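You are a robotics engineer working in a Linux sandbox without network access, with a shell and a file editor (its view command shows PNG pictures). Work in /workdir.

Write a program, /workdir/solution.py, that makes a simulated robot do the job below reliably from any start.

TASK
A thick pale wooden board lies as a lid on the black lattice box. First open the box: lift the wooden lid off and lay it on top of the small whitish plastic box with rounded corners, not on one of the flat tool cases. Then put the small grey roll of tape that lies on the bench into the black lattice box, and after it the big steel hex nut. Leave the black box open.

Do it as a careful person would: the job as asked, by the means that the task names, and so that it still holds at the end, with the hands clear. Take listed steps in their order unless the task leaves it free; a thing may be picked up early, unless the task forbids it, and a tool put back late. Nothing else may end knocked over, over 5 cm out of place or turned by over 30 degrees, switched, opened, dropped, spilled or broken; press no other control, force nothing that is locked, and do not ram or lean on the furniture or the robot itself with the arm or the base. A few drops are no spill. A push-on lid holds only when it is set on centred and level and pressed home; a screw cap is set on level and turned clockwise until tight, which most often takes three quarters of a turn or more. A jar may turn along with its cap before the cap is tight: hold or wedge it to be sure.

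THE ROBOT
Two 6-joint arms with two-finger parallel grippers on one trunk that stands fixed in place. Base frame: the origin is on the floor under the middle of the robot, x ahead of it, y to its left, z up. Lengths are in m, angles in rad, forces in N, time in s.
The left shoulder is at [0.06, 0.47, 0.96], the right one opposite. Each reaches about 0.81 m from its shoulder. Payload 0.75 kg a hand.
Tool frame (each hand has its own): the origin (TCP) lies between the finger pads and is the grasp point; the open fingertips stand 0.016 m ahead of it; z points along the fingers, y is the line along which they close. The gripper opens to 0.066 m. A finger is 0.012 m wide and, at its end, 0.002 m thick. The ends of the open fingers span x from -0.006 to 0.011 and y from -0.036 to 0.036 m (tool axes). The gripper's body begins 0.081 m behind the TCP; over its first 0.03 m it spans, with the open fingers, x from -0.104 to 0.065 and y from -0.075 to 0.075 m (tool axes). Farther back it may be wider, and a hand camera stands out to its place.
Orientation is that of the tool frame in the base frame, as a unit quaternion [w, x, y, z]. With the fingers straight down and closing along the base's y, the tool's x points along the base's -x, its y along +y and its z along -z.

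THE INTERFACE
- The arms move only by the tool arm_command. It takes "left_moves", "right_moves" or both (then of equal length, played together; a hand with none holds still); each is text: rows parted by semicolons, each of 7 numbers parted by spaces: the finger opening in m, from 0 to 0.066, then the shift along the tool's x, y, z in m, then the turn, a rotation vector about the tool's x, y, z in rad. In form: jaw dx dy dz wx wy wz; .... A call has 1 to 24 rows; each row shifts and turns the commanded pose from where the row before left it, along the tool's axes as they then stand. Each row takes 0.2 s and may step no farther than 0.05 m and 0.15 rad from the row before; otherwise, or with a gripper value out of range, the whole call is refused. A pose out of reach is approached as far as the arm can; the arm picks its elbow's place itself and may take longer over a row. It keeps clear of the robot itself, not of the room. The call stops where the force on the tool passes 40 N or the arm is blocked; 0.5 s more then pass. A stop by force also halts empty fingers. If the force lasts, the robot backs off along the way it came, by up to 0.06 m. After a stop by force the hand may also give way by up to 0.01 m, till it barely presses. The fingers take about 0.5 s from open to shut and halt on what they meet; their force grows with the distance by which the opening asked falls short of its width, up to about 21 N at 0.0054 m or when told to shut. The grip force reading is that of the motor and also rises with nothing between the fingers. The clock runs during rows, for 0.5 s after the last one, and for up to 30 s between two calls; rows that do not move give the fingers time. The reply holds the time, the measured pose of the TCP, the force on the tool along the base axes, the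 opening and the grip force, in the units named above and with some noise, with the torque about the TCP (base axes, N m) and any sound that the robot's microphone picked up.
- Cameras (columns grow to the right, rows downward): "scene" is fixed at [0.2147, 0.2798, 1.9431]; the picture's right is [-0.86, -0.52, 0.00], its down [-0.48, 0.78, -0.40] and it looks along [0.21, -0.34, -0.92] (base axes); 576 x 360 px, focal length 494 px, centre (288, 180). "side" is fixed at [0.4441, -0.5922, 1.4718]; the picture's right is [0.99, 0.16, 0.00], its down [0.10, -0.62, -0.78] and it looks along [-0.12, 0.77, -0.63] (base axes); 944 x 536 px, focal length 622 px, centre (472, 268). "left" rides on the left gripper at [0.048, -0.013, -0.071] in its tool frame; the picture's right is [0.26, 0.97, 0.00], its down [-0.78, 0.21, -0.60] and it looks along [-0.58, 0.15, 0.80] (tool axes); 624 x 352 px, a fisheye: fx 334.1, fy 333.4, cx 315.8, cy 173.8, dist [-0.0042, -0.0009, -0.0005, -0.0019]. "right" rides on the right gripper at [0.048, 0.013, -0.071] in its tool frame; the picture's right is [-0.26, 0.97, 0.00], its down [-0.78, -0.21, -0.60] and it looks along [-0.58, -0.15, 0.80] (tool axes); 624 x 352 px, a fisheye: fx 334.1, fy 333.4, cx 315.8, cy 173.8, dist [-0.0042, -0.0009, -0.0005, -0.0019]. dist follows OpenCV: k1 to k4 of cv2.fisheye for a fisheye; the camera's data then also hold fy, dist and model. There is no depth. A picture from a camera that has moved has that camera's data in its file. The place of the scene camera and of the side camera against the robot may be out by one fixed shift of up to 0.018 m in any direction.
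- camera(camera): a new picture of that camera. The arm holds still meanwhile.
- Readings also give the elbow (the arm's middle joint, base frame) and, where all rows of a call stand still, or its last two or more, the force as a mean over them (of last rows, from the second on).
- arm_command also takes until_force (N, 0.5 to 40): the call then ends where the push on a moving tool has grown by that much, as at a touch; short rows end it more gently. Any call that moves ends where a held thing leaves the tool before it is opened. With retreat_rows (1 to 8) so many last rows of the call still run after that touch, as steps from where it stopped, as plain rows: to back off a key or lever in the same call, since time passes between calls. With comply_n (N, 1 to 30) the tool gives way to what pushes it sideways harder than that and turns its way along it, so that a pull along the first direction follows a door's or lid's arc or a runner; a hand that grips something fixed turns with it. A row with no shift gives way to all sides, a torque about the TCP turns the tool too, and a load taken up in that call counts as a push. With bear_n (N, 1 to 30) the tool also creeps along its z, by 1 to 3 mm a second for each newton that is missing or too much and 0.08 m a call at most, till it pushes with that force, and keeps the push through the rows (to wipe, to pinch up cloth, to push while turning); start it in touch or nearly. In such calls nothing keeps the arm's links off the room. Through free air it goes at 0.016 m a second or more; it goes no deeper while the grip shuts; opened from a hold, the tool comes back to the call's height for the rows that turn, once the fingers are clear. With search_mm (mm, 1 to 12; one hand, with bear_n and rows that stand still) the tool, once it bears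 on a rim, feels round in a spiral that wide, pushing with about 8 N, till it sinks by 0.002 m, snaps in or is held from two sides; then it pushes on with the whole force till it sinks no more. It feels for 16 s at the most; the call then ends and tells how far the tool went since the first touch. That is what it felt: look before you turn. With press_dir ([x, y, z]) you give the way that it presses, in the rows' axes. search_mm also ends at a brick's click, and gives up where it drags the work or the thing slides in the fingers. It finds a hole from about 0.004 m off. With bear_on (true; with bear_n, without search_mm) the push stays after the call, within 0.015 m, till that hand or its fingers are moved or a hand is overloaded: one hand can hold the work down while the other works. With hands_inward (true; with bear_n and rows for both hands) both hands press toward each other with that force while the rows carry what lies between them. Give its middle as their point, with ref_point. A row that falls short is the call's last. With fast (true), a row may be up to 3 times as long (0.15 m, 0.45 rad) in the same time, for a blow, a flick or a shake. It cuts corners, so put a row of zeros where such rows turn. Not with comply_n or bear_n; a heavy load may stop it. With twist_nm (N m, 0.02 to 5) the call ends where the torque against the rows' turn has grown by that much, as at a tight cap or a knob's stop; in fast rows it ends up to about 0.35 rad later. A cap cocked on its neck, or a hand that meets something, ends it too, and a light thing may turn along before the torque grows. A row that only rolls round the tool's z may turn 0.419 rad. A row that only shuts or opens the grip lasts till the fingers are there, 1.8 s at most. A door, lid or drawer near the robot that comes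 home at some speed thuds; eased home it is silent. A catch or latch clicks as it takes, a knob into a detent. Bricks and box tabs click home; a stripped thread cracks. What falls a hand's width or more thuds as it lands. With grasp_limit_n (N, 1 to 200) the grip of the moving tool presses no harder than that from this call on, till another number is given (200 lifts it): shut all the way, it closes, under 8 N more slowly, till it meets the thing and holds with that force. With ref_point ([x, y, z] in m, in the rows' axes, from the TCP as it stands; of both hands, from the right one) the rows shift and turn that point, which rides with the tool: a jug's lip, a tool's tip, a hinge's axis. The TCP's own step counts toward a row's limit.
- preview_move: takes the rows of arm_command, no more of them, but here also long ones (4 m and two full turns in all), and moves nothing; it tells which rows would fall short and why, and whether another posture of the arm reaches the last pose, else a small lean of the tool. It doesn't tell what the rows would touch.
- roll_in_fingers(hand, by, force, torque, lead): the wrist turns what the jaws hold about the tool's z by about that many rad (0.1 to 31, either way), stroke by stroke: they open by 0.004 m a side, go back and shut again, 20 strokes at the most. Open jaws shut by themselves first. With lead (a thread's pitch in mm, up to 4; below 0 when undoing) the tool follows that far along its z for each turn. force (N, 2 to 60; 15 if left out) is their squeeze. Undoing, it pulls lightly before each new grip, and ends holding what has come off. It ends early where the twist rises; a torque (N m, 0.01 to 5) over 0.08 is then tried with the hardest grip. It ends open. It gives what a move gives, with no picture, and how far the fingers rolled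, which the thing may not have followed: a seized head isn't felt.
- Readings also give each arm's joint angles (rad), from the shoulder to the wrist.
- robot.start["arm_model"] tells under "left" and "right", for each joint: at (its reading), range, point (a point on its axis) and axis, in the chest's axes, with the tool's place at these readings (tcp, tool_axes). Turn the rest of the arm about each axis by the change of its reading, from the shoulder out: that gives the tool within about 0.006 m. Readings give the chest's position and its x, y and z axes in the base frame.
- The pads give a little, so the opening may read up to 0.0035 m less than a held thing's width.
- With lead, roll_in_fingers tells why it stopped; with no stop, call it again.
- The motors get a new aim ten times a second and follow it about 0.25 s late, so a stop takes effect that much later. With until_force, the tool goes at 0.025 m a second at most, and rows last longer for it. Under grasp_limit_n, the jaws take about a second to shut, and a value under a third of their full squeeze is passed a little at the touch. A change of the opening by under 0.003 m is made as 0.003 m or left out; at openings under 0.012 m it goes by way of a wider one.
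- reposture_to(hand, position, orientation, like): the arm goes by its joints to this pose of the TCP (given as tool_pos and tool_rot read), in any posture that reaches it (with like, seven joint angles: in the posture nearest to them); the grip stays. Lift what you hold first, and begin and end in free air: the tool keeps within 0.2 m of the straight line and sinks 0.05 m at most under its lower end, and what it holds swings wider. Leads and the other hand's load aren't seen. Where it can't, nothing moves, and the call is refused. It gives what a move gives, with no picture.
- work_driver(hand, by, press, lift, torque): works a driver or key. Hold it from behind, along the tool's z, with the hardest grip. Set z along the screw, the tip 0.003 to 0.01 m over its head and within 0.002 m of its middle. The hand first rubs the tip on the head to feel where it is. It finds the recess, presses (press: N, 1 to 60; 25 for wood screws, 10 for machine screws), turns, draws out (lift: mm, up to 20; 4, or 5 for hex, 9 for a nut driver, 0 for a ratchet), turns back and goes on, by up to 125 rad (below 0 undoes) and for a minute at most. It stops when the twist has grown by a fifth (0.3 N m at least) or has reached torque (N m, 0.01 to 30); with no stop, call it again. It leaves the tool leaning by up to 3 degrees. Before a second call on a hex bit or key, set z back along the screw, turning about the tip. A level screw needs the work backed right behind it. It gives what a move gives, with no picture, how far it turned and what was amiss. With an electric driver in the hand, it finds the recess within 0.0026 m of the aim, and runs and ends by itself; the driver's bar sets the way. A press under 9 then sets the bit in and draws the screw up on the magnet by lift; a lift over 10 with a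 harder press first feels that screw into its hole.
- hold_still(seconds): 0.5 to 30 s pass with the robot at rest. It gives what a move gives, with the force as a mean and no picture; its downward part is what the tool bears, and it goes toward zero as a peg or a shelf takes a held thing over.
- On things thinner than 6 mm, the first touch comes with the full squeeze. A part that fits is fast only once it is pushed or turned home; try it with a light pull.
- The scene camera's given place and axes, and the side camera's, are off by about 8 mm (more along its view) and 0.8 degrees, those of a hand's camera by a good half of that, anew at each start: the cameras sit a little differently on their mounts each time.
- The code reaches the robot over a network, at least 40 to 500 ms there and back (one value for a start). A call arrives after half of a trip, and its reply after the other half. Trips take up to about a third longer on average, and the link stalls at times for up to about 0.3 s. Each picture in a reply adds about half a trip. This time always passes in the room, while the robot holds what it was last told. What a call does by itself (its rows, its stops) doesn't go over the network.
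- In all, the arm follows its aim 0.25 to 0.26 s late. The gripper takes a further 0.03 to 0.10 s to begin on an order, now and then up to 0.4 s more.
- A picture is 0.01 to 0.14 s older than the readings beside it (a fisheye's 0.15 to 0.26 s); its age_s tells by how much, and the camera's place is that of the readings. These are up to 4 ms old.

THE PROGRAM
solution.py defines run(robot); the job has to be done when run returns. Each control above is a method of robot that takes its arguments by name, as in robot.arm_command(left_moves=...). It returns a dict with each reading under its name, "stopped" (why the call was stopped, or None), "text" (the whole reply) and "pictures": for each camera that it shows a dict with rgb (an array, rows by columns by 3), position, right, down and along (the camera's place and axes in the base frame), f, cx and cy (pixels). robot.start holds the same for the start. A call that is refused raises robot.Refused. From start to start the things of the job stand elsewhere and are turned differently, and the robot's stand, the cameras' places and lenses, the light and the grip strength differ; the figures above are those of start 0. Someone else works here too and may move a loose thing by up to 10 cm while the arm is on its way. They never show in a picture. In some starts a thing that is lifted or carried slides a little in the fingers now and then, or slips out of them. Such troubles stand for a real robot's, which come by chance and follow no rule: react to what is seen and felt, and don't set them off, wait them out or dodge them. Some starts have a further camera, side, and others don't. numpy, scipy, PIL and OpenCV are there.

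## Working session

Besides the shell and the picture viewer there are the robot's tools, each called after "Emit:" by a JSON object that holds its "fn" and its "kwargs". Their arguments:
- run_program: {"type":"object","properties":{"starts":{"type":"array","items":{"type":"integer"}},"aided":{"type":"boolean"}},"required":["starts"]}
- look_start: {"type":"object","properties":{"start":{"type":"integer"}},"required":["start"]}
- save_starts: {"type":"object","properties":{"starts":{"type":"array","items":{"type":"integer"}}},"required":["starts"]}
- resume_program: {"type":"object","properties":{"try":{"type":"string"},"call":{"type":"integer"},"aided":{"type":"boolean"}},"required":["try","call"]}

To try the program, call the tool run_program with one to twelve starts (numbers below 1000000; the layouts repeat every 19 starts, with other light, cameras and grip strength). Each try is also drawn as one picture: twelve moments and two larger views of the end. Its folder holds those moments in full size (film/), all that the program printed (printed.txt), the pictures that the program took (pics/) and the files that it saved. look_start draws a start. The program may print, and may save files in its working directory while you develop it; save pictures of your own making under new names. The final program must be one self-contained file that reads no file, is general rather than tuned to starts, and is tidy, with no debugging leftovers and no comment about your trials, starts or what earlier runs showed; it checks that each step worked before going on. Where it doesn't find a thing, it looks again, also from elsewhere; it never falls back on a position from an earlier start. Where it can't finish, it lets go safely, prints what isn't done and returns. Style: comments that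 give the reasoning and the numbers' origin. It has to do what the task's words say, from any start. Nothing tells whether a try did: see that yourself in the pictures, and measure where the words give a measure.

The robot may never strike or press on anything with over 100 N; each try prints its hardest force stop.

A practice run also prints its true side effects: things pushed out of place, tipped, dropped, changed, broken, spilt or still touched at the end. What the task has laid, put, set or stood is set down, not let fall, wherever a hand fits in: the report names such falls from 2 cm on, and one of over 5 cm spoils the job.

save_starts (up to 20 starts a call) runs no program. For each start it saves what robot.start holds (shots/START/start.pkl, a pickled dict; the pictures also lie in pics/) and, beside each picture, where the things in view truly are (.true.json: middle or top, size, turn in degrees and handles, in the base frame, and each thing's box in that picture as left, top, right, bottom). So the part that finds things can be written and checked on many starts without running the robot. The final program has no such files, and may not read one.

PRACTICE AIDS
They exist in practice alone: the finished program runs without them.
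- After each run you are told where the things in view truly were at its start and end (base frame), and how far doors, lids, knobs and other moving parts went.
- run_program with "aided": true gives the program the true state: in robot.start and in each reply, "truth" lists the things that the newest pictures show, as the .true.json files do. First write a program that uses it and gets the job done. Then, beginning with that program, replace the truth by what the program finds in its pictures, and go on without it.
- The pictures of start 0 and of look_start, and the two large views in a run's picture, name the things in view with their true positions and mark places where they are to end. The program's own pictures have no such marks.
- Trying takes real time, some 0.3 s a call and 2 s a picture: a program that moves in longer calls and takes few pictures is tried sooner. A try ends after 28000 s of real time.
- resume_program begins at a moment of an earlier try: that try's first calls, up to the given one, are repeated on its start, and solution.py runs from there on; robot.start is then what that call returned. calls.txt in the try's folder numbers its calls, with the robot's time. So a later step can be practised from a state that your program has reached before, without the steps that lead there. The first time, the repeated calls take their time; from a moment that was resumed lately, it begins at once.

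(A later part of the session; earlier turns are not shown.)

```bash
cd /workdir/dev; wc -l p*.py dbg2.py; cat mk.sh; cat p1_arm.py
```

```text
   243 p1_arm.py
   220 p1_old.py
   126 p2_old.py
   126 p2_see.py
   195 p3_things.py
   219 p4_old.py
   234 p4_plan.py
   421 p5_job.py
   362 p5_old.py
   355 p5_old2.py
    58 dbg2.py
  2559 total
#!/bin/sh
cd /workdir/dev; cat p1_arm.py p2_see.py p3_things.py p4_plan.py p5_job.py > final.py
if [ "$1" = final ]; then cp final.py ../solution.py; else cat final.py dbg2.py > ../solution.py; fi
python -m py_compile ../solution.py && wc -l final.py
import numpy as np
import cv2
from scipy.spatial.transform import Rotation

UP = np.array([0.0, 0.0, 1.0])
OPEN = 0.066    # widest finger opening
TIP = 0.016     # the fingertips stand this far ahead of the TCP


def unit(azimuth):
    return np.array([np.cos(azimuth), np.sin(azimuth), 0.0])


def turn(vector):
    return Rotation.from_rotvec(vector).as_matrix()


def turn_of(matrix):
    return Rotation.from_matrix(matrix).as_rotvec()


def tool_axes(azimuth, tilt, roll=0.0):
    """Fingers tilted from straight down toward an azimuth, then rolled about themselves."""
    return turn([0, 0, azimuth]) @ turn([0, -tilt, 0]) @ np.diag([-1.0, 1, -1]) @ turn([0, 0, roll])


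# ---------------------------------------------------------------- the arms

# Link lengths and joint ranges of robot.start["arm_model"].
SHOULDER = {"left": np.array([0.06, 0.47, 0.96]), "right": np.array([0.06, -0.47, 0.96])}
UPPER_ARM = np.array([0.05955, 0.0, 0.3])
FOREARM, HAND = 0.3, 0.1997
STRETCH = 0.595     # farthest use of the 0.606 m from shoulder to wrist
JOINT_LOW = np.array([-3.04, -1.8, 0.05, -3.04, -1.82, -3.04])
JOINT_HIGH = np.array([3.04, 1.21, 3.09, 3.04, 2.19, 3.04])
JOINT_MARGIN = np.array([0.14, 0.06, 0.17, 0.18, 0.07, 0.14])   # for offset, sag and corrections
FLANGE = np.array([[0, 0, 1.0], [0, 1, 0], [-1, 0, 0]])


def forward(side, q):
    """TCP and tool axes at these joint angles."""
    axes = turn([0, 0, q[0]]) @ turn([0, q[1], 0])
    place = SHOULDER[side] + axes @ UPPER_ARM
    axes = axes @ turn([0, q[2] - np.pi / 2, 0])
    place = place + FOREARM * axes[:, 0]
    axes = axes @ turn([q[3], 0, 0]) @ turn([0, q[4], 0]) @ turn([q[5], 0, 0])
    return place + HAND * axes[:, 0], axes @ FLANGE


def inverse(side, place, axes, bend=None):
    """Joint angles (elbow up) for a pose, and whether it is well within reach.

    Unless bend gives its sign, the wrist is bent down for a steep hand and up for a level one;
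    that keeps the forearm's roll in the middle of its range.
    """
    bend = np.copysign(1, -0.3 - axes[2, 2] if bend is None else bend)
    wrist = place - HAND * axes[:, 2] - SHOULDER[side]
    upper, full = np.linalg.norm(UPPER_ARM), np.linalg.norm(wrist)
    span = np.clip(full, 0.03, upper + FOREARM - 0.003)
    waist = np.arctan2(wrist[1], wrist[0])
    rise = np.arctan2(wrist[2], np.hypot(*wrist[:2]))
    upper_rise = rise + np.arccos((upper**2 + span**2 - FOREARM**2) / (2 * upper * span))
    fore_rise = rise - np.arccos((FOREARM**2 + span**2 - upper**2) / (2 * FOREARM * span))
    shoulder = np.arctan2(UPPER_ARM[2], UPPER_ARM[0]) - upper_rise
    m = (turn([0, 0, waist]) @ turn([0, -fore_rise, 0])).T @ axes @ FLANGE.T
    q = np.array([waist, shoulder, np.pi / 2 - shoulder - fore_rise, np.arctan2(bend * m[1, 0], -bend * m[2, 0]),
                  bend * np.arccos(np.clip(m[0, 0], -1, 1)), np.arctan2(bend * m[0, 1], bend * m[0, 2])])
    # With the wrist almost straight, the least turn of the hand would spin the forearm.
    return q, bool(full < STRETCH and abs(q[4]) > 0.2 and np.all(np.minimum(q - JOINT_LOW, JOINT_HIGH - q) > JOINT_MARGIN))


def posed(side, q, axes):
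    """The pose with waist, shoulder and elbow at these angles and the hand in these axes."""
    place, own = forward(side, np.r_[q, 0, 0, 0])
    return place + HAND * (axes[:, 2] - own[:, 2]), axes


def leaned(side, place, axes):
    """The pose with the fingers leant outward just as far as it takes to reach it."""
    axis = np.cross(place - SHOULDER[side], UP)
    for angle in np.arange(0, 1.0, 0.04):
        tried = turn(angle * axis / np.linalg.norm(axis)) @ axes
        if inverse(side, place, tried)[1]:
            return place, tried
    return place, axes


class Arm:
    """One arm, led along straight lines.

    Weight and friction leave each soft joint off its command, by a centimetre and more at the
    fingers. So each joint is commanded ahead by its sag, and by its friction on the side that it
    is turning to. Both are learnt anew from every move through free air. The joints also stand
    some degrees off their readings; place, axes, q and all goals are net of these offsets.
    """

    FRICTION = np.array([3, 18, 6, 2, 4, 3]) * 1e-3     # rad; rather too little than too much
    SLACK = np.array([2, 2, 3, 6, 6, 10]) * 1e-3        # rad that make about 1 mm at the fingers

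    def __init__(self, robot, side):
        self.robot, self.side = robot, side
        self.jaw = OPEN
        self.offset, self.sag, self.friction = np.zeros(6), np.zeros(6), self.FRICTION.copy()
        self.read(robot.start)
        self.take_over()

    def read(self, reply):
        self.reply = reply
        self.opening = reply[self.side + "_opening"]
        self.reading = (np.array(reply[self.side + "_tool_pos"], float),
                        Rotation.from_quat(np.roll(reply[self.side + "_tool_rot"], -1)).as_matrix())
        self.q = inverse(self.side, *self.reading, reply[self.side + "_joint angles"][5])[0] + self.offset
        told, true = forward(self.side, self.q - self.offset), forward(self.side, self.q)
        self.place, self.axes = self.reading[0] + true[0] - told[0], true[1] @ told[1].T @ self.reading[1]

    def take_over(self):
        """At the start and after a stop, the robot's aim is the pose that it reads."""
        self.aim, self.goal = self.reading, (self.place, self.axes)
        self.sense = np.zeros(6)

    def correct(self, change):
        """Take the joints' offsets as so much larger."""
        self.offset = self.offset + change
        self.goal = forward(self.side, inverse(self.side, *self.goal)[0] + change)
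        self.read(self.reply)

    def send(self, poses, **options):
        """Play these commanded poses as rows; False if the robot stopped on the way."""
        for first in range(0, len(poses), 24):
            rows = []
            for place, axes in poses[first:first + 24]:
                back = self.aim[1].T
                rows.append([self.jaw, *(back @ (place - self.aim[0])), *turn_of(back @ axes)])
                self.aim = (place, axes)
            text = "; ".join(" ".join("%.6f" % v for v in row) for row in rows)
            self.read(self.robot.arm_command(**{self.side + "_moves": text}, **options))
            if self.reply["stopped"] or any("reach" in key for key in self.reply):
                print("%s arm stopped: %s" % (self.side, self.reply["stopped"] or "out of reach"))
                self.take_over()
                return False
        return True

    def way(self, stations, step, swing):
        """Joint angles along straight lines through the stations, easing in and out of each."""
        angles, last, bend = [], self.goal, self.q[4]
        for place, axes in stations:
            q0, q1 = inverse(self.side, *last, bend)[0], inverse(self.side, place, axes)[0]
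            count = int(1.5 * max(np.linalg.norm(place - last[0]) / step, np.abs(q1 - q0).max() / swing)) + 1
            small = turn_of(last[1].T @ axes)
            for u in eased(count):
                q = q0 + u * (q1 - q0)
                # In a wide turn the hand turns as the joints would, which keeps the wrist in its ranges;
                # where the wrist bends over to its other side, the whole arm goes by its joints.
                between = last[1] @ turn(u * small) if np.abs(q1 - q0)[3:].max() < 1.0 else forward(self.side, q)[1]
                angles.append(q if bend * q1[4] < 0 else inverse(self.side, last[0] + u * (place - last[0]), between, bend)[0])
            last, bend = (place, axes), q1[4]
        return angles

    def move(self, *stations, step=0.04, swing=0.13, free=True):
        """Go through the stations (TCP, axes), with rows of about step m and swing rad at most."""
        angles = self.way(stations, step, swing)
        return self.follow(angles, stations[-1], step, free)

    def follow(self, angles, goal, step, free):
        before = self.q.copy() if free else inverse(self.side, *self.goal)[0]
        poses, old_sense, turned = [], self.sense.copy(), np.zeros(6, bool)
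        for q in angles:
            turning = np.abs(q - before) > self.SLACK
            self.sense[turning], before[turning] = np.sign(q - before)[turning], q[turning]
            turned |= turning
            order = q - self.offset + self.sag + self.sense * self.friction
            pose = forward(self.side, np.clip(order, JOINT_LOW, JOINT_HIGH))
            poses += split(poses[-1] if poses else self.aim, pose, max(1.2 * step, 0.012))
        self.goal = goal
        if not self.send(poses + poses[-1:]):
            return False
        if free:
            # What is missing after a joint has turned round may be friction as well as sag.
            missing = np.clip(angles[-1] - self.q, -0.03, 0.03) * turned * (JOINT_LOW < order) * (order < JOINT_HIGH)
            friction = np.clip(self.friction + 0.4 * missing * self.sense * (self.sense != old_sense),
                               0.5 * self.FRICTION, 1.6 * self.FRICTION)
            self.sag = np.clip(self.sag + missing - (friction - self.friction) * self.sense, -0.07, 0.07)
            self.friction = friction
        return True

    def bend(self, change, axes, swing=0.04, free=True):
        """Turn waist, shoulder and elbow by so much from where they are; the hand takes these axes."""
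        start, spin, first = self.q.copy(), turn_of(self.axes.T @ axes), self.axes
        self.goal = (self.place, self.axes)
        # A joint that stands still is left in the middle of its friction, where it reads as no force.
        self.sense[1:3] = 0
        poses = [posed(self.side, start[:3] + u * np.asarray(change), first @ turn(u * spin))
                 for u in eased(int(1.5 * max(np.abs(change).max(), 0.7 * np.linalg.norm(spin)) / swing) + 2)]
        return self.follow([inverse(self.side, *pose)[0] for pose in poses], poses[-1], 0.04, free)

    def reach_out(self, place, axes):
        """Take a heavy load to a pose farther out, or to a point under it; False if it is not got there.

        Out there the shoulder can hold the load and lower it, but not raise it. And when shoulder
        and elbow turn together, their friction reads as a force that stops the arm. So the elbow
        lifts the load outward, the shoulder lets it down again, and so on by turns.
        """
        goal = inverse(self.side, place, axes)[0]
        for _ in range(10):
            share = 1 / np.ceil(abs(goal[2] - self.q[2]) / 0.22 + 1e-6)
            if abs(goal[2] - self.q[2]) > 0.006:
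                self.bend([0, 0, share * (goal[2] - self.q[2])], self.goal[1])
            radius = np.linalg.norm((self.place - HAND * self.axes[:, 2] - SHOULDER[self.side])[:2])
            self.bend([share * (goal[0] - self.q[0]), max(self.place[2] - place[2], 0) / radius, 0],
                      self.axes @ turn(share * turn_of(self.axes.T @ axes)))
            if np.linalg.norm((self.place - place)[:2]) < 0.004 and self.place[2] < place[2] + 0.006:
                return True
        return False

    def lower(self, height, axes):
        """Let a load down by the shoulder alone, till the TCP is at this height with these axes."""
        wrist = self.place - HAND * self.axes[:, 2]
        drop = wrist[2] + HAND * axes[2, 2] - height
        return self.bend([0, drop / np.linalg.norm((wrist - SHOULDER[self.side])[:2]), 0], axes, 0.015, False)

    def settle(self, within=0.0025, tries=3):
        """Repeat the last goal, with what was just learnt, till the reading agrees with it."""
        for _ in range(tries):
            if np.linalg.norm(self.place - self.goal[0]) < within:
                break
            if not self.move(self.goal, step=0.01):
                return False
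        return True

    def grip(self, jaw, **options):
        self.jaw = jaw
        return self.send([self.aim] * 3, **options)


def eased(count):
    return 0.5 - 0.5 * np.cos(np.arange(1, count + 1) * np.pi / count)


def split(start, end, step):
    """Poses from start to end, in steps within what a row allows (0.05 m, 0.15 rad)."""
    shift, spin = end[0] - start[0], turn_of(start[1].T @ end[1])
    count = int(max(np.linalg.norm(shift) / min(step, 0.049), np.linalg.norm(spin) / 0.147)) + 1
    return [(start[0] + u * shift, start[1] @ turn(u * spin)) for u in np.arange(1, count + 1) / count]
```

```bash
cd /workdir/dev; cat p2_see.py p3_things.py
```

```text
# ---------------------------------------------------------------- pictures

class View:
    """A picture (as Lab colours) with the camera that took it."""

    def __init__(self, picture):
        self.picture = picture
        self.eye = np.array(picture["position"], float)
        self.axes = np.array([picture["right"], picture["down"], picture["along"]], float)
        rgb = cv2.GaussianBlur(picture["rgb"].astype(np.float32) / 255, (0, 0), 0.7)
        self.lab = cv2.cvtColor(rgb, cv2.COLOR_RGB2Lab)
        self.clear = np.zeros(rgb.shape[:2], np.uint8)     # 1 where nothing known is in the way
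        self.clear[2:-2, 2:-2] = 1

    def pixels(self, points):
        p, c = self.picture, (points - self.eye) @ self.axes.T
        if p.get("model") == "fisheye":
            radius = np.hypot(c[..., 0], c[..., 1]) + 1e-9
            angle = np.minimum(np.arctan2(radius, c[..., 2]), 1.5)
            scale = angle * np.polyval([*p["dist"][::-1], 1], angle**2) / radius
        else:
            scale = 1 / np.maximum(c[..., 2], 1e-3)
        return c[..., :2] * scale[..., None] * [p["f"], p.get("fy", p["f"])] + [p["cx"] - 0.5, p["cy"] - 0.5]

    def colours(self, pixels):
        return lookup(self.lab, pixels)

    def sees(self, pixels):
        return lookup(self.clear, pixels, cv2.INTER_NEAREST) > 0

    def cover(self, corners):
        """Mark the picture as hidden by the convex body with these corners."""
        rim = silhouette(corners, self.eye)
        points = along_edges(rim, np.roll(rim, -1, 0), 0.006)[0]
        outline = [self.pixels(points).round().astype(np.int32)]
        cv2.fillPoly(self.clear, outline, 0)
        cv2.polylines(self.clear, outline, True, 0, 5)


def lookup(image, pixels, how=cv2.INTER_LINEAR):
    grid = pixels.astype(np.float32).reshape(len(pixels), -1, 2)
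    return cv2.remap(image, grid, None, how).reshape(pixels.shape[:-1] + image.shape[2:])


def silhouette(corners, eye):
    """Those corners of a convex body that outline it for this eye, clockwise as seen."""
    rays = corners - eye
    rays /= np.linalg.norm(rays, axis=1)[:, None]
    ahead = rays.mean(0) / np.linalg.norm(rays.mean(0))
    across = np.linalg.svd(ahead[None])[2][1]
    flat = rays @ np.array([across, np.cross(ahead, across)]).T / np.maximum(rays @ ahead, 0.02)[:, None]
    return corners[cv2.convexHull(flat.astype(np.float32), returnPoints=False)[:, 0]]


def along_edges(starts, ends, spacing):
    """Points spread along these edges, and the edges' directions there."""
    lengths = np.linalg.norm(ends - starts, axis=1) + 1e-9
    total = np.cumsum(lengths)
    marks = np.arange(spacing / 2, total[-1], spacing)
    edge = np.searchsorted(total, marks)
    directions = (ends - starts)[edge] / lengths[edge, None]
    return ends[edge] - directions * (total[edge] - marks)[:, None], directions


def match_edges(view, edges, place, count, contrast):
    """Find the few numbers for which a model's edges lie on edges of the picture.

    place(numbers) gives the model's position and axes, where each number is expected to be 0 give
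    or take 1; edges(eye) gives points and directions of the edges that show from an eye in the
    model's frame. Each round reads the contrast across every edge point, some pixels to both sides,
    and then tries thousands of changes of the numbers against that table, closing in on the best.
    Returns the numbers, their covariance, the mean edge score (0 to 1) and the share of edge in view.
    """
    random = np.random.default_rng(0)
    numbers, same = np.zeros(count), np.eye(count)
    for narrowing in (1, 0.4, 0.15, 0):
        position, axes = place(numbers)
        points, directions = edges((view.eye - position) @ axes)
        pixels = view.pixels(position + points @ axes.T)
        tangent = view.pixels(position + (points + 1e-4 * directions) @ axes.T) - pixels
        tangent /= np.linalg.norm(tangent, axis=1)[:, None] + 1e-12
        outward = tangent[:, ::-1] * [1, -1]
        slopes = np.array([100 * ((view.pixels(position + points @ axes.T) - pixels) * outward).sum(1)
                           for position, axes in map(place, numbers + 0.01 * same)])
        shown = view.sees(pixels)
        if shown.sum() < 8:
            return numbers, same, 0.0, 0.0
        reach = int(max(narrowing * min(2.2 * np.linalg.norm(slopes[:, shown], axis=0).mean(), 70), 4))
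        if reach == 4 and 0 < narrowing < 1:
            continue
        probes = pixels[:, None] + np.arange(-reach - 2, reach + 2.1, 0.5)[:, None] * outward[:, None]
        seen = view.sees(probes)
        seen = seen[:, :-4] & seen[:, 4:]
        used = seen.any(1) | shown
        probes, tangent, slopes, seen = probes[used], tangent[used], slopes[:, used], seen[used]
        colours = sum(view.colours(probes + k * tangent[:, None]) for k in (-1.5, 0, 1.5)) / 3
        strength = contrast(colours[:, :-4], colours[:, 4:]).astype(np.float32) * seen
        # Strong edges count alike, yet keep their peak; hidden places count as a weak edge.
        table = strength / (cv2.dilate(strength, np.ones((1, 9))) + 4.0)
        table[~seen] = 0.25
        rows, mean, leverage = np.arange(len(table)), np.zeros(count), slopes @ slopes.T / len(table)
        scatter = np.linalg.inv(same + leverage * (1.5 / reach)**2)
        for _ in range(12):
            blur = np.sqrt(np.trace(scatter @ leverage))
            soft = cv2.GaussianBlur(table, (0, 1), max(0.25 * blur, 0.3) * 2)
            tries = mean + random.standard_normal((2000, count)) @ np.linalg.cholesky(scatter).T
            columns = np.clip(2 * (tries @ slopes + reach) + 0.5, 0, table.shape[1] - 1).astype(int)
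            value = soft[rows, columns].mean(1) - 0.004 * ((numbers + tries)**2).sum(1)
            best = tries[np.argsort(value)[-40:]]
            mean, scatter = best.mean(0), 0.75 * np.cov(best.T) + 0.25 * scatter
        # What the edges cannot tell goes back to 0; together they tell their place to about 0.25 pixel.
        covariance = np.linalg.inv(same + leverage / 0.25**2)
        numbers = (same - covariance) @ (numbers + mean)
    columns = np.clip(2 * (mean @ slopes + reach) + 0.5, 0, table.shape[1] - 1).astype(int)
    score = (table[rows, columns] * seen[rows, columns]).sum() / max(seen[rows, columns].sum(), 1)
    return numbers, covariance, score, shown.mean()


def any_contrast(inside, outside):
    return np.linalg.norm((outside - inside) * [1, 1.5, 1.5], axis=-1)


def dark_inside(inside, outside):
    return np.maximum(outside[..., 0] - inside[..., 0], 0)


# ---------------------------------------------------------------- the things and their looks

BENCH = 0.81    # height of the bench top


def ring(radius, height, count=24):
    angles = 2 * np.pi * np.arange(count) / count
    return np.c_[radius * np.cos(angles), radius * np.sin(angles), np.full(count, height)]


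def rectangle(half_x, half_y, height, rounding=0.0):
    """Outline at a height, counter-clockwise from above like a ring."""
    arc = np.linspace(0, np.pi / 2, 4) if rounding else [0.0]
    return np.array([[sx * (half_x - rounding), sy * (half_y - rounding), height] + rounding * unit(a + k * np.pi / 2)
                     for k, (sx, sy) in enumerate([(1, 1), (-1, 1), (-1, -1), (1, -1)]) for a in arc])


def block(half_x, half_y, half_z):
    return np.r_[rectangle(half_x, half_y, half_z), rectangle(half_x, half_y, -half_z)]


def loops(outlines, spacing):
    """Edge points of closed outlines, each clockwise as seen round the side that counts as inside."""
    return along_edges(np.concatenate(outlines), np.concatenate([np.roll(o, -1, 0) for o in outlines]), spacing)


def paler_inside(inside, outside):
    """Pale wood is lighter and less red than the bench, and yellower than white paper."""
    return np.maximum(np.maximum((outside - inside) @ [-1, 1, 0], (inside - outside)[..., 2] * (outside[..., 0] > 75)), 0)


def yellower_inside(inside, outside):
    return np.maximum(inside[..., 2] - outside[..., 2], 0) + 0.2 * any_contrast(inside, outside)


def greyer_inside(inside, outside):
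    return np.maximum((outside - inside) @ [-0.4, 1, 1], 0)


def finger_corners(opening, sign):
    """A finger as a wedge in tool axes, from its tip to 0.06 m behind (read off the hand cameras)."""
    inner = opening / 2
    return np.array([[0.009, inner, TIP], [-0.0013, inner, TIP], [0.019, inner + 0.033, TIP - 0.06],
                     [-0.0227, inner + 0.0058, TIP - 0.06], [0.026, inner + 0.0058, TIP - 0.06],
                     [-0.0227, inner + 0.033, TIP - 0.06]]) * [1, sign, 1]


def finger_edges(opening):
    starts, ends = [], []
    for sign in (1, -1):
        a, b, c, d = finger_corners(opening, sign)[:4]
        chain = np.array([b + (d - b) * 2 / 3, b, a, a + (c - a) * 2 / 3])[::sign]
        starts += list(chain[:-1])
        ends += list(chain[1:])
    return along_edges(np.array(starts), np.array(ends), 0.0015)


BOARD = block(0.08, 0.07, 0.02)
BASKET = block(0.10, 0.07, 0.045)


class Kind:
    """What one sort of thing looks like, in a frame at its middle."""

    def __init__(self, name, body, face, contrast, period, hole=None, outlined=None):
        self.name, self.body, self.contrast = name, body, contrast
        self.period = period        # it looks the same again after this turn; 0 if round
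        self.half = np.abs(body).max(0)
        self.face = [face[::-1]] + ([] if hole is None else [hole])     # level outlines seen from above
        self.outlined = outlined    # corners of the part whose silhouette is matched instead
        self.spacing = self.half[0] / 14

    def edges(self, eye):
        return loops(self.face if self.outlined is None else [silhouette(self.outlined, eye)], self.spacing)


class Beside(Kind):
    """The board as a hand at its own height sees it: its outline and the upright edge nearest the eye."""

    def edges(self, eye):
        points, directions = super().edges(eye)
        if np.any(np.abs(eye[:2]) < self.half[:2] + 0.005):
            return points, directions
        ends = np.r_[np.sign(eye[:2]) * (self.half[:2] - 0.001), 0] + np.outer([-1, 1], self.half[2] * UP)
        # Either face may be the brighter one, so the edge is taken in both directions.
        upright = along_edges(ends, ends[::-1], self.spacing / 2)
        return np.r_[points, upright[0]], np.r_[directions, upright[1]]


BEVELLED = np.r_[block(0.078, 0.068, 0.02), block(0.08, 0.068, 0.018), block(0.078, 0.07, 0.018)]
LID = np.r_[rectangle(0.067, 0.052, 0.0135), rectangle(0.065, 0.05, 0.032, 0.013),
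            rectangle(0.061, 0.046, 0.041, 0.009), rectangle(0.052, 0.037, 0.045)]
board = Kind("board", BOARD, BOARD[:4], paler_inside, np.pi)
board_side = Beside("board", BOARD, BOARD[:4], yellower_inside, np.pi, outlined=BEVELLED)
basket = Kind("black box", BASKET, rectangle(0.102, 0.072, 0.02), dark_inside, np.pi, outlined=BASKET)
white = Kind("white box", block(0.065, 0.05, 0.045), rectangle(0.067, 0.052, 0.026, 0.008), greyer_inside, np.pi, outlined=LID)
tape = Kind("tape", np.r_[ring(0.03, 0.0175), ring(0.03, -0.0175)], ring(0.03, 0.0175), greyer_inside, 0,
            hole=ring(0.02, 0.0175))
nut = Kind("nut", np.r_[ring(0.015, 0.0065, 6), ring(0.015, -0.0065, 6)], ring(0.015, 0.0065, 6), greyer_inside,
           np.pi / 3, hole=ring(0.006, 0.0065))


def candidates(view, kind, height, low, high, count):
    """The likeliest (x, y, yaw) of a thing with its middle at this height, between two corners.

    The picture is laid flat on the plane of the thing's face, where that has its true size and
    shape whatever the camera, and the outline is tried at every place and turn.
    """
    cell = 0.001 if kind is nut else 0.002
    pad = int(np.hypot(*kind.half[:2]) / cell) + 3
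    xs, ys = (np.arange(a - pad * cell, b + pad * cell, cell) for a, b in zip(low, high))
    grid = np.stack(np.meshgrid(xs, ys, [height + kind.face[0][0, 2]], indexing="ij"), -1)[:, :, 0]
    pixels = view.pixels(grid)
    flat, seen = view.colours(pixels), view.sees(pixels)
    maps = []
    for k in range(16):
        step = np.round(2.3 * unit(k * np.pi / 8)[:2]).astype(int)
        contrast = kind.contrast(np.roll(flat, step, (0, 1)), np.roll(flat, -step, (0, 1))).astype(np.float32)
        known = np.roll(seen, step, (0, 1)) & np.roll(seen, -step, (0, 1))
        maps.append(np.where(known, contrast / (contrast + 8), 0.25).astype(np.float32))
    points, directions = loops(kind.face, 2.5 * kind.spacing)
    facing = np.arctan2(directions[:, 0], -directions[:, 1])
    best = np.zeros((len(xs) - 2 * pad, len(ys) - 2 * pad), np.float32)
    best_yaw = best.copy()
    for yaw in np.arange(0, kind.period + 1e-3, 2 * cell / np.hypot(*kind.half[:2])):
        total = np.zeros_like(best)
        for (i, j), angle in zip(np.round((points @ turn([0, 0, yaw]).T)[:, :2] / cell).astype(int) + pad, facing + yaw):
            total += maps[round(angle * 8 / np.pi) % 16][i:i + best.shape[0], j:j + best.shape[1]]
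        best_yaw[total > best] = yaw
        best = np.maximum(best, total)
    found = []
    for _ in range(count):
        i, j = np.unravel_index(best.argmax(), best.shape)
        found.append((xs[i + pad], ys[j + pad], best_yaw[i, j], best[i, j] / len(points)))
        cv2.circle(best, (int(j), int(i)), int(0.6 * kind.half[1] / cell), 0, -1)
    return found


class Thing:
    """One thing at a place."""

    def __init__(self, kind, place, axes, score=0.0, share=0.0):
        self.kind, self.place, self.score, self.share = kind, np.array(place, float), score, share
        self.axes = axes if np.ndim(axes) else turn([0, 0, axes])
        self.yaw = np.arctan2(self.axes[1, 0], self.axes[0, 0])

    def corners(self):
        return self.place + self.kind.body @ self.axes.T

    def local(self, point):
        return (point - self.place) @ self.axes

    def moved(self, shift, rotation=np.eye(3)):
        """The thing turned about the origin of its frame, then shifted."""
        return Thing(self.kind, shift + rotation @ self.place, rotation @ self.axes, self.score, self.share)


def fit(view, guess, shift, rise, yaw, tilt, kind=None):
    """The thing as the picture has it, near a guess that is unsure by so many m and rad."""
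    kind = kind or guess.kind

    def place(numbers):
        return guess.place + numbers[:3] * [shift, shift, rise], turn(numbers[3:] * [tilt, tilt, yaw]) @ guess.axes

    numbers, _, score, share = match_edges(view, kind.edges, place, 6, kind.contrast)
    return Thing(guess.kind, *place(numbers), score, share)


def at_height(view, thing, height):
    """The thing slid along the line of sight to its known height, and laid level."""
    ray = thing.place - view.eye
    return Thing(thing.kind, view.eye + ray * (height - view.eye[2]) / ray[2], thing.yaw, thing.score, thing.share)


def face_colours(view, thing, scale):
    """Colours on the thing's face outline, drawn at this scale round its middle."""
    points = loops(thing.kind.face[:1], thing.kind.spacing)[0] * [scale, scale, 1]
    pixels = view.pixels(thing.place + points @ thing.axes.T)
    return view.colours(pixels)[view.sees(pixels)]


def locate(view, kind, height, low, high, expected=None):
    """Things of a kind with their middle at about this height, between two corners; the likeliest first.

    The score joins that of the flat search with that of the fit, where hidden edges count as weak.
    """
    guesses = [Thing(kind, [x, y, height], yaw, score) for x, y, yaw, score in candidates(view, kind, height, low, high, 5)]
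    found = []
    for guess in guesses + ([Thing(kind, expected.place, expected.yaw, 0.6)] if expected else []):
        thing = fit(view, guess, 0.005, 0.008, 0.3 if kind is nut else 0.07, 0.01)
        thing.score = (guess.score + thing.score * thing.share + 0.25 * (1 - thing.share)) / 2
        found.append(thing)
    return sorted(found, key=lambda thing: -thing.score)
```

```bash
cd /workdir/dev; cat p4_plan.py
```

```text
# ---------------------------------------------------------------- room for the hand

def surface(low, high, spacing=0.012):
    """Points over the faces of a box."""
    lines = [np.linspace(a, b, int((b - a) / spacing) + 2) for a, b in zip(low, high)]
    grid = np.stack(np.meshgrid(*lines), -1).reshape(-1, 3)
    return grid[np.any((grid == low) | (grid == high), axis=1)]


# The right gripper in tool axes, within the bounds given for it: finger rail, motor and wrist, the
# big camera and the small one. The left gripper is its mirror image.
RIGHT_BODY = np.concatenate([surface([-0.022, -0.075, -0.105], [0.022, 0.075, -0.078]),
                             surface([-0.035, -0.035, -0.22], [0.035, 0.035, -0.105], 0.025),
                             surface([-0.104, -0.025, -0.14], [-0.06, 0.025, -0.083], 0.015),
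                             surface([-0.06, -0.015, -0.13], [-0.022, 0.015, -0.1], 0.015),
                             surface([0.03, 0.002, -0.09], [0.065, 0.024, -0.066])])
LEFT_BODY = RIGHT_BODY * [1, -1, 1]
PAD = np.array([0.004, 0.0, 0.0])   # middle of the pads, in tool axes


def finger(opening, sign, count=13):
    corners = finger_corners(opening, sign)
    return np.concatenate([np.linspace(corners[tip], corners[root], count)
                           for tip, root in ((0, 2), (0, 4), (1, 3), (1, 5))])


def fingers(opening):
    return np.r_[finger(opening, 1), finger(opening, -1)]


def room(points, boxes):
    """Least distance from the points to the boxes (middle, axes, half size); below 0 inside one."""
    least = 1.0
    for place, axes, half in boxes:
        out = np.abs((points - place) @ axes) - half
        least = min(least, (np.linalg.norm(np.maximum(out, 0), axis=1) + np.minimum(out.max(1), 0)).min())
    return least


def short(value, wanted):
    return max(wanted - value, 0.0)


def solids(*things):
    return [(t.place, t.axes, t.kind.half) for t in things if t is not None]


def walls(box):
    """The four walls of the open black box, which are 0.005 m thick."""
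    return [(box.place + box.axes @ (sign * np.array(middle)), box.axes, np.array(half)) for sign in (1, -1)
            for middle, half in (([0.099, 0, 0], [0.004, 0.07, 0.045]), ([0, 0.069, 0], [0.1, 0.004, 0.045]))]


def beyond(axes, *places):
    """0 if the left arm reaches all these places, else a cost that grows with the miss."""
    return sum(1 + short(STRETCH, np.linalg.norm(place - HAND * axes[:, 2] - SHOULDER["left"]))
               for place in places if not inverse("left", place, axes)[1])


def search(rate, low, high, count=500):
    """The plan that costs least, of those that rate(numbers) gives for numbers between low and high.

    Many random tries are followed by closer ones round the best. None if all are out of reach.
    """
    random = np.random.default_rng(0)
    tries, ranked = random.uniform(low, high, (count, len(low))), []
    for width in (0.1, 0.05, 0.03, 0.015, 0.007, 0):
        ranked = sorted(ranked + [(*rate(*numbers), numbers) for numbers in tries], key=lambda r: r[0])[:12]
        tries = np.repeat([r[2] for r in ranked], count // 36, 0)
        tries = np.clip(tries + width * np.subtract(high, low) * random.standard_normal(tries.shape), low, high)
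    return ranked[0][1] if ranked[0][0] < 1 else None


# ---------------------------------------------------------------- plans (costs are in m, or worth so many)

def plan_push(lid, along, travel):
    """Pose at which both open fingers of the left hand touch the lid's rear edge, to push it along.

    Two contacts side by side keep the lid square. A steep finger hooks best, so the hand leans
    no more than the reach asks for, and is turned so that both fingers still touch at once.
    """
    outward = along * np.sign(along @ (lid.place - SHOULDER["left"]))
    across = np.cross(UP, along)
    pair = [finger(OPEN, sign, 61) for sign in (1, -1)]

    def rate(tilt, lean, aside, dip):
        axes = turn(lean * along) @ tool_axes(np.arctan2(outward[1], outward[0]), tilt)
        top = dip + np.mean([(points @ axes[2]).min() for points in pair])
        for _ in range(3):
            under = [points[points @ axes[2] <= top] @ axes.T for points in pair]
            touches = [points[np.argmax(points @ along)] for points in under]
            line = touches[0] - touches[1]
            axes = turn(UP * np.arctan(line @ along / (line @ across))) @ axes
        place = lid.place - board.half[1] * along + aside * across - np.mean(touches, 0)
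        place[2] = lid.place[2] + board.half[2] - top
        return (beyond(axes, place - 0.011 * along, place + travel * along)
                + 0.05 * tilt + 0.04 * abs(lean) + 20 * aside**2 + 0.8 * (0.022 - dip)
                + short(room(place + LEFT_BODY @ axes.T, solids(lid)), 0.01)), (place, axes)

    return search(rate, [0.15, -0.2, -0.012, 0.015], [0.75, 0.2, 0.012, 0.022], 200)


def pinch_axes(azimuth, droop):
    """Fingers above and below the lid. They droop a little, so that the rail clears the clutter."""
    return tool_axes(azimuth, np.pi / 2 - droop, np.pi / 2)


def heading(axes):
    """Azimuth in which the fingers point."""
    return np.arctan2(axes[1, 2], axes[0, 2])


def plan_pinch(lid, box, others, laying):
    """Pose of the hand round the lid's overhang, and the level step that leads in to it.

    The fingers point at the lid's middle. Its weight prises them apart by the ratio of that lever
    to the length of pad on the lid (0.032 m at most), so they go in as far as the box lets them.
    The lid should come to lie square to the bench when the hand has turned to the azimuth of laying.
    """
    tips = fingers(OPEN)
    hand = np.r_[LEFT_BODY, tips]

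    def rate(azimuth, droop, lever, slant):
        axes, ahead = pinch_axes(azimuth, droop), unit(azimuth)
        place = lid.place - (lever + TIP) * ahead - axes @ PAD
        depth = (board.half[:2] / np.maximum(np.abs(ahead @ lid.axes)[:2], 1e-6)).min() - lever
        # The way in begins where the fingers are clear of the lid's outline.
        inward = unit(azimuth + slant)
        outside = (np.abs((place + tips @ axes.T - lid.place - np.arange(0, 0.1, 0.002)[:, None, None] * inward) @ lid.axes)
                   - board.half)[..., :2].max(2).min(1) > 0.018
        step = (0.002 * np.argmax(outside) if outside.any() else 0.2) * inward
        swept = np.concatenate([place - u * step + hand @ axes.T for u in (0, 0.5, 1)])
        return (beyond(axes, place, place - step, place + 0.1 * UP)
                + 0.01 * lever / np.clip(depth, 0.001, 0.032) + 0.3 * short(depth, 0.034)
                + 3 * short(room(swept, solids(box)), 0.009) + short(room(swept, solids(*others)), 0.014)
                + 3 * short(room(place + LEFT_BODY @ axes.T, solids(lid)), 0.01)
                + 0.5 * short(LIFTING - 0.04, leverage(place, axes)) + 0.03 * droop + 0.005 * abs(slant)
                + 0.006 * abs(np.sin(2 * (lid.yaw + laying - azimuth)))), (place, axes, step)

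    return search(rate, [-1.8, 0.1, 0.041, -0.8], [0.4, 0.2, 0.08, 0.8], 500)


LIFTING = 0.47


def leverage(place, axes):
    wrist = (place - HAND * axes[:, 2] - SHOULDER["left"])[:2]
    return (wrist + 0.11 * axes[:2, 2]) @ wrist / np.linalg.norm(wrist)


def plan_laying(hold, stand, box, smalls):
    """Pose of the hand that lays the lid (hold: its pose in tool axes) on the white box.

    The lower finger has to stay beside the white box, which keeps the lid a little off its middle;
    the lid's own middle must stay well within the flat of the top, 0.104 by 0.074 m.
    Tall cartons line the back and the right end of the bench, so the lid juts out that way as
    little as it can. It is also kept from the black box and the small things, to leave room there.
    """
    columns = [(place, axes, half + 0.2 * UP) for place, axes, half in solids(box, *smalls)]
    outline = along_edges(BOARD[:4], np.roll(BOARD[:4], -1, 0), 0.008)[0] @ hold.axes.T + hold.place
    # The lower finger passes the white box's own lid, whose rounded corners are 0.013 m in radius.
    lower, skirt = finger(OPEN, -1), [(stand.place, stand.axes, np.array([0.054, 0.039, 0.2]))]
    clutter = BENCH + 0.036     # rags, gloves and tools lie no higher

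    def rate(azimuth, droop, x, y):
        level, axes = pinch_axes(azimuth, 0), pinch_axes(azimuth, droop)
        place = stand.place + stand.axes @ [x, y, white.half[2] + board.half[2]] - level @ hold.place
        lid, body = place + outline @ level.T, place + LEFT_BODY @ axes.T
        jut = (lid - stand.place) * [1, -1, 0]
        stretch = np.linalg.norm(place - HAND * axes[:, 2] - SHOULDER["left"])
        return (beyond(axes, place, place - 0.06 * unit(azimuth)) + beyond(level, place + 0.07 * UP)
                + np.hypot(x, y) + 3 * short(min(0.052 - abs(x), 0.037 - abs(y)), 0.02)
                + 3 * short(room(place + lower @ axes.T, skirt), 0.013)
                + 0.4 * short(0.062, jut[:, 0].max()) + 0.6 * short(0.088, jut[:, 1].max())
                + 3 * short(room(np.r_[body, body - 0.04 * unit(azimuth)], solids(box, *smalls)), 0.008)
                + short(body[:, 2].min(), clutter + 0.008) + 0.03 * droop + 0.4 * short(0.55, stretch)
                + 3 * short(room(lid, columns[:1]), 0.014)
                + sum(weight * short(room(lid, [column]), 0.035)
                      for column, weight in zip(columns, (0.2, 0.3, 1.2)))), (place, axes)

    return search(rate, [-1.6, 0.06, -0.04, -0.03], [0.6, 0.14, 0.04, 0.03], 700)


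def plan_grip(thing, boxes, cluttered):
    """Pose of the left hand on the tape (by its wall) or the nut (across two flats), and the opening.

    The choice is for room round the hand on its way in, an upright hand, and bare bench under
    the fingers; cluttered(points) tells what share of some places is not bare.
    """
    # The tape's wall is 0.01 m thick at a radius of 0.025 m; the nut is 0.026 m across.
    opening, radius, depth, most = (0.032, 0.025, 0.005, 0.55) if thing.kind is tape else (0.044, 0, 0.004, 0.8)
    hand = np.r_[LEFT_BODY, fingers(opening)]
    swept = np.concatenate([hand - back * UP for back in (0, 0.03, 0.06, 0.1)])

    def rate(azimuth, side, tilt, lean):
        closing = unit(azimuth)
        spot = thing.place + np.sign(side) * radius * closing
        axes = turn(tilt * closing) @ np.c_[np.cross(closing, -UP), closing, -UP] @ turn([lean, 0, 0])
        # The tips end this far beyond the thing's middle; slanting ones have a lower corner.
        ahead = (depth - 0.004 * abs(np.sin(tilt)) - 0.012 * abs(lean)) / np.cos(tilt)
        place = spot - axes @ (PAD + (TIP - ahead) * UP)
        # Pads that meet the nut's flats a little askew turn it square as they shut.
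        askew = (thing.kind is nut) * abs((azimuth - thing.yaw) % (np.pi / 3) - np.pi / 6)
        clear = min(room(place + swept @ axes.T, boxes), (place + LEFT_BODY @ axes.T)[:, 2].min() - BENCH - 0.012)
        return (beyond(axes, place + 0.01 * UP) + 3 * short(clear, 0.007) + 0.7 * short(clear, 0.02)
                + 0.012 * abs(tilt) + 0.05 * abs(lean) + 0.02 * askew + 0.1 * short(0.25, askew)
                + 0.008 * short(1.6, abs(inverse("left", place, axes)[0][5]))
                + 0.012 * cluttered(spot + np.outer([-1.1, -0.8, -0.5, 0.5, 0.8, 1.1], opening * closing))
                ), (place, axes, opening)

    return search(rate, [-np.pi, -1, -most, -0.27], [np.pi, 1, most, 0.27], 900)


def plan_setting(hold, gripped, opening, box, boxes):
    """Pose of the left hand that stands what it holds on the floor of the black box.

    The hand keeps the slant that it gripped with where there is room, so that the thing lands flat.
    """
    hand = np.r_[LEFT_BODY, fingers(opening), hold.corners()]
    floor = box.place[2] - basket.half[2] + 0.004

    def rate(x, y, spin, tip_x, tip_y):
        axes = turn([tip_x, tip_y, 0]) @ turn(spin * UP) @ gripped
        place = box.place + box.axes @ [x, y, 0] - axes @ hold.place
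        place[2] = floor - (hold.corners() @ axes[2]).min()
        clear = room(place + hand @ axes.T, walls(box) + boxes)
        # The tape goes toward one end, which leaves the other for the nut.
        return (beyond(axes, place + 0.01 * UP) + 3 * short(clear, 0.008) + short(clear, 0.016)
                + (0.03 if hold.kind is tape else 0.015) * np.hypot(tip_x, tip_y)
                + 0.003 * abs(inverse("left", place, axes)[0][5]) - (hold.kind is tape) * 0.15 * abs(x)), (place, axes)

    return search(rate, [-0.055, -0.025, -np.pi, -0.6, -0.6], [0.055, 0.025, np.pi, 0.6, 0.6], 900)
```

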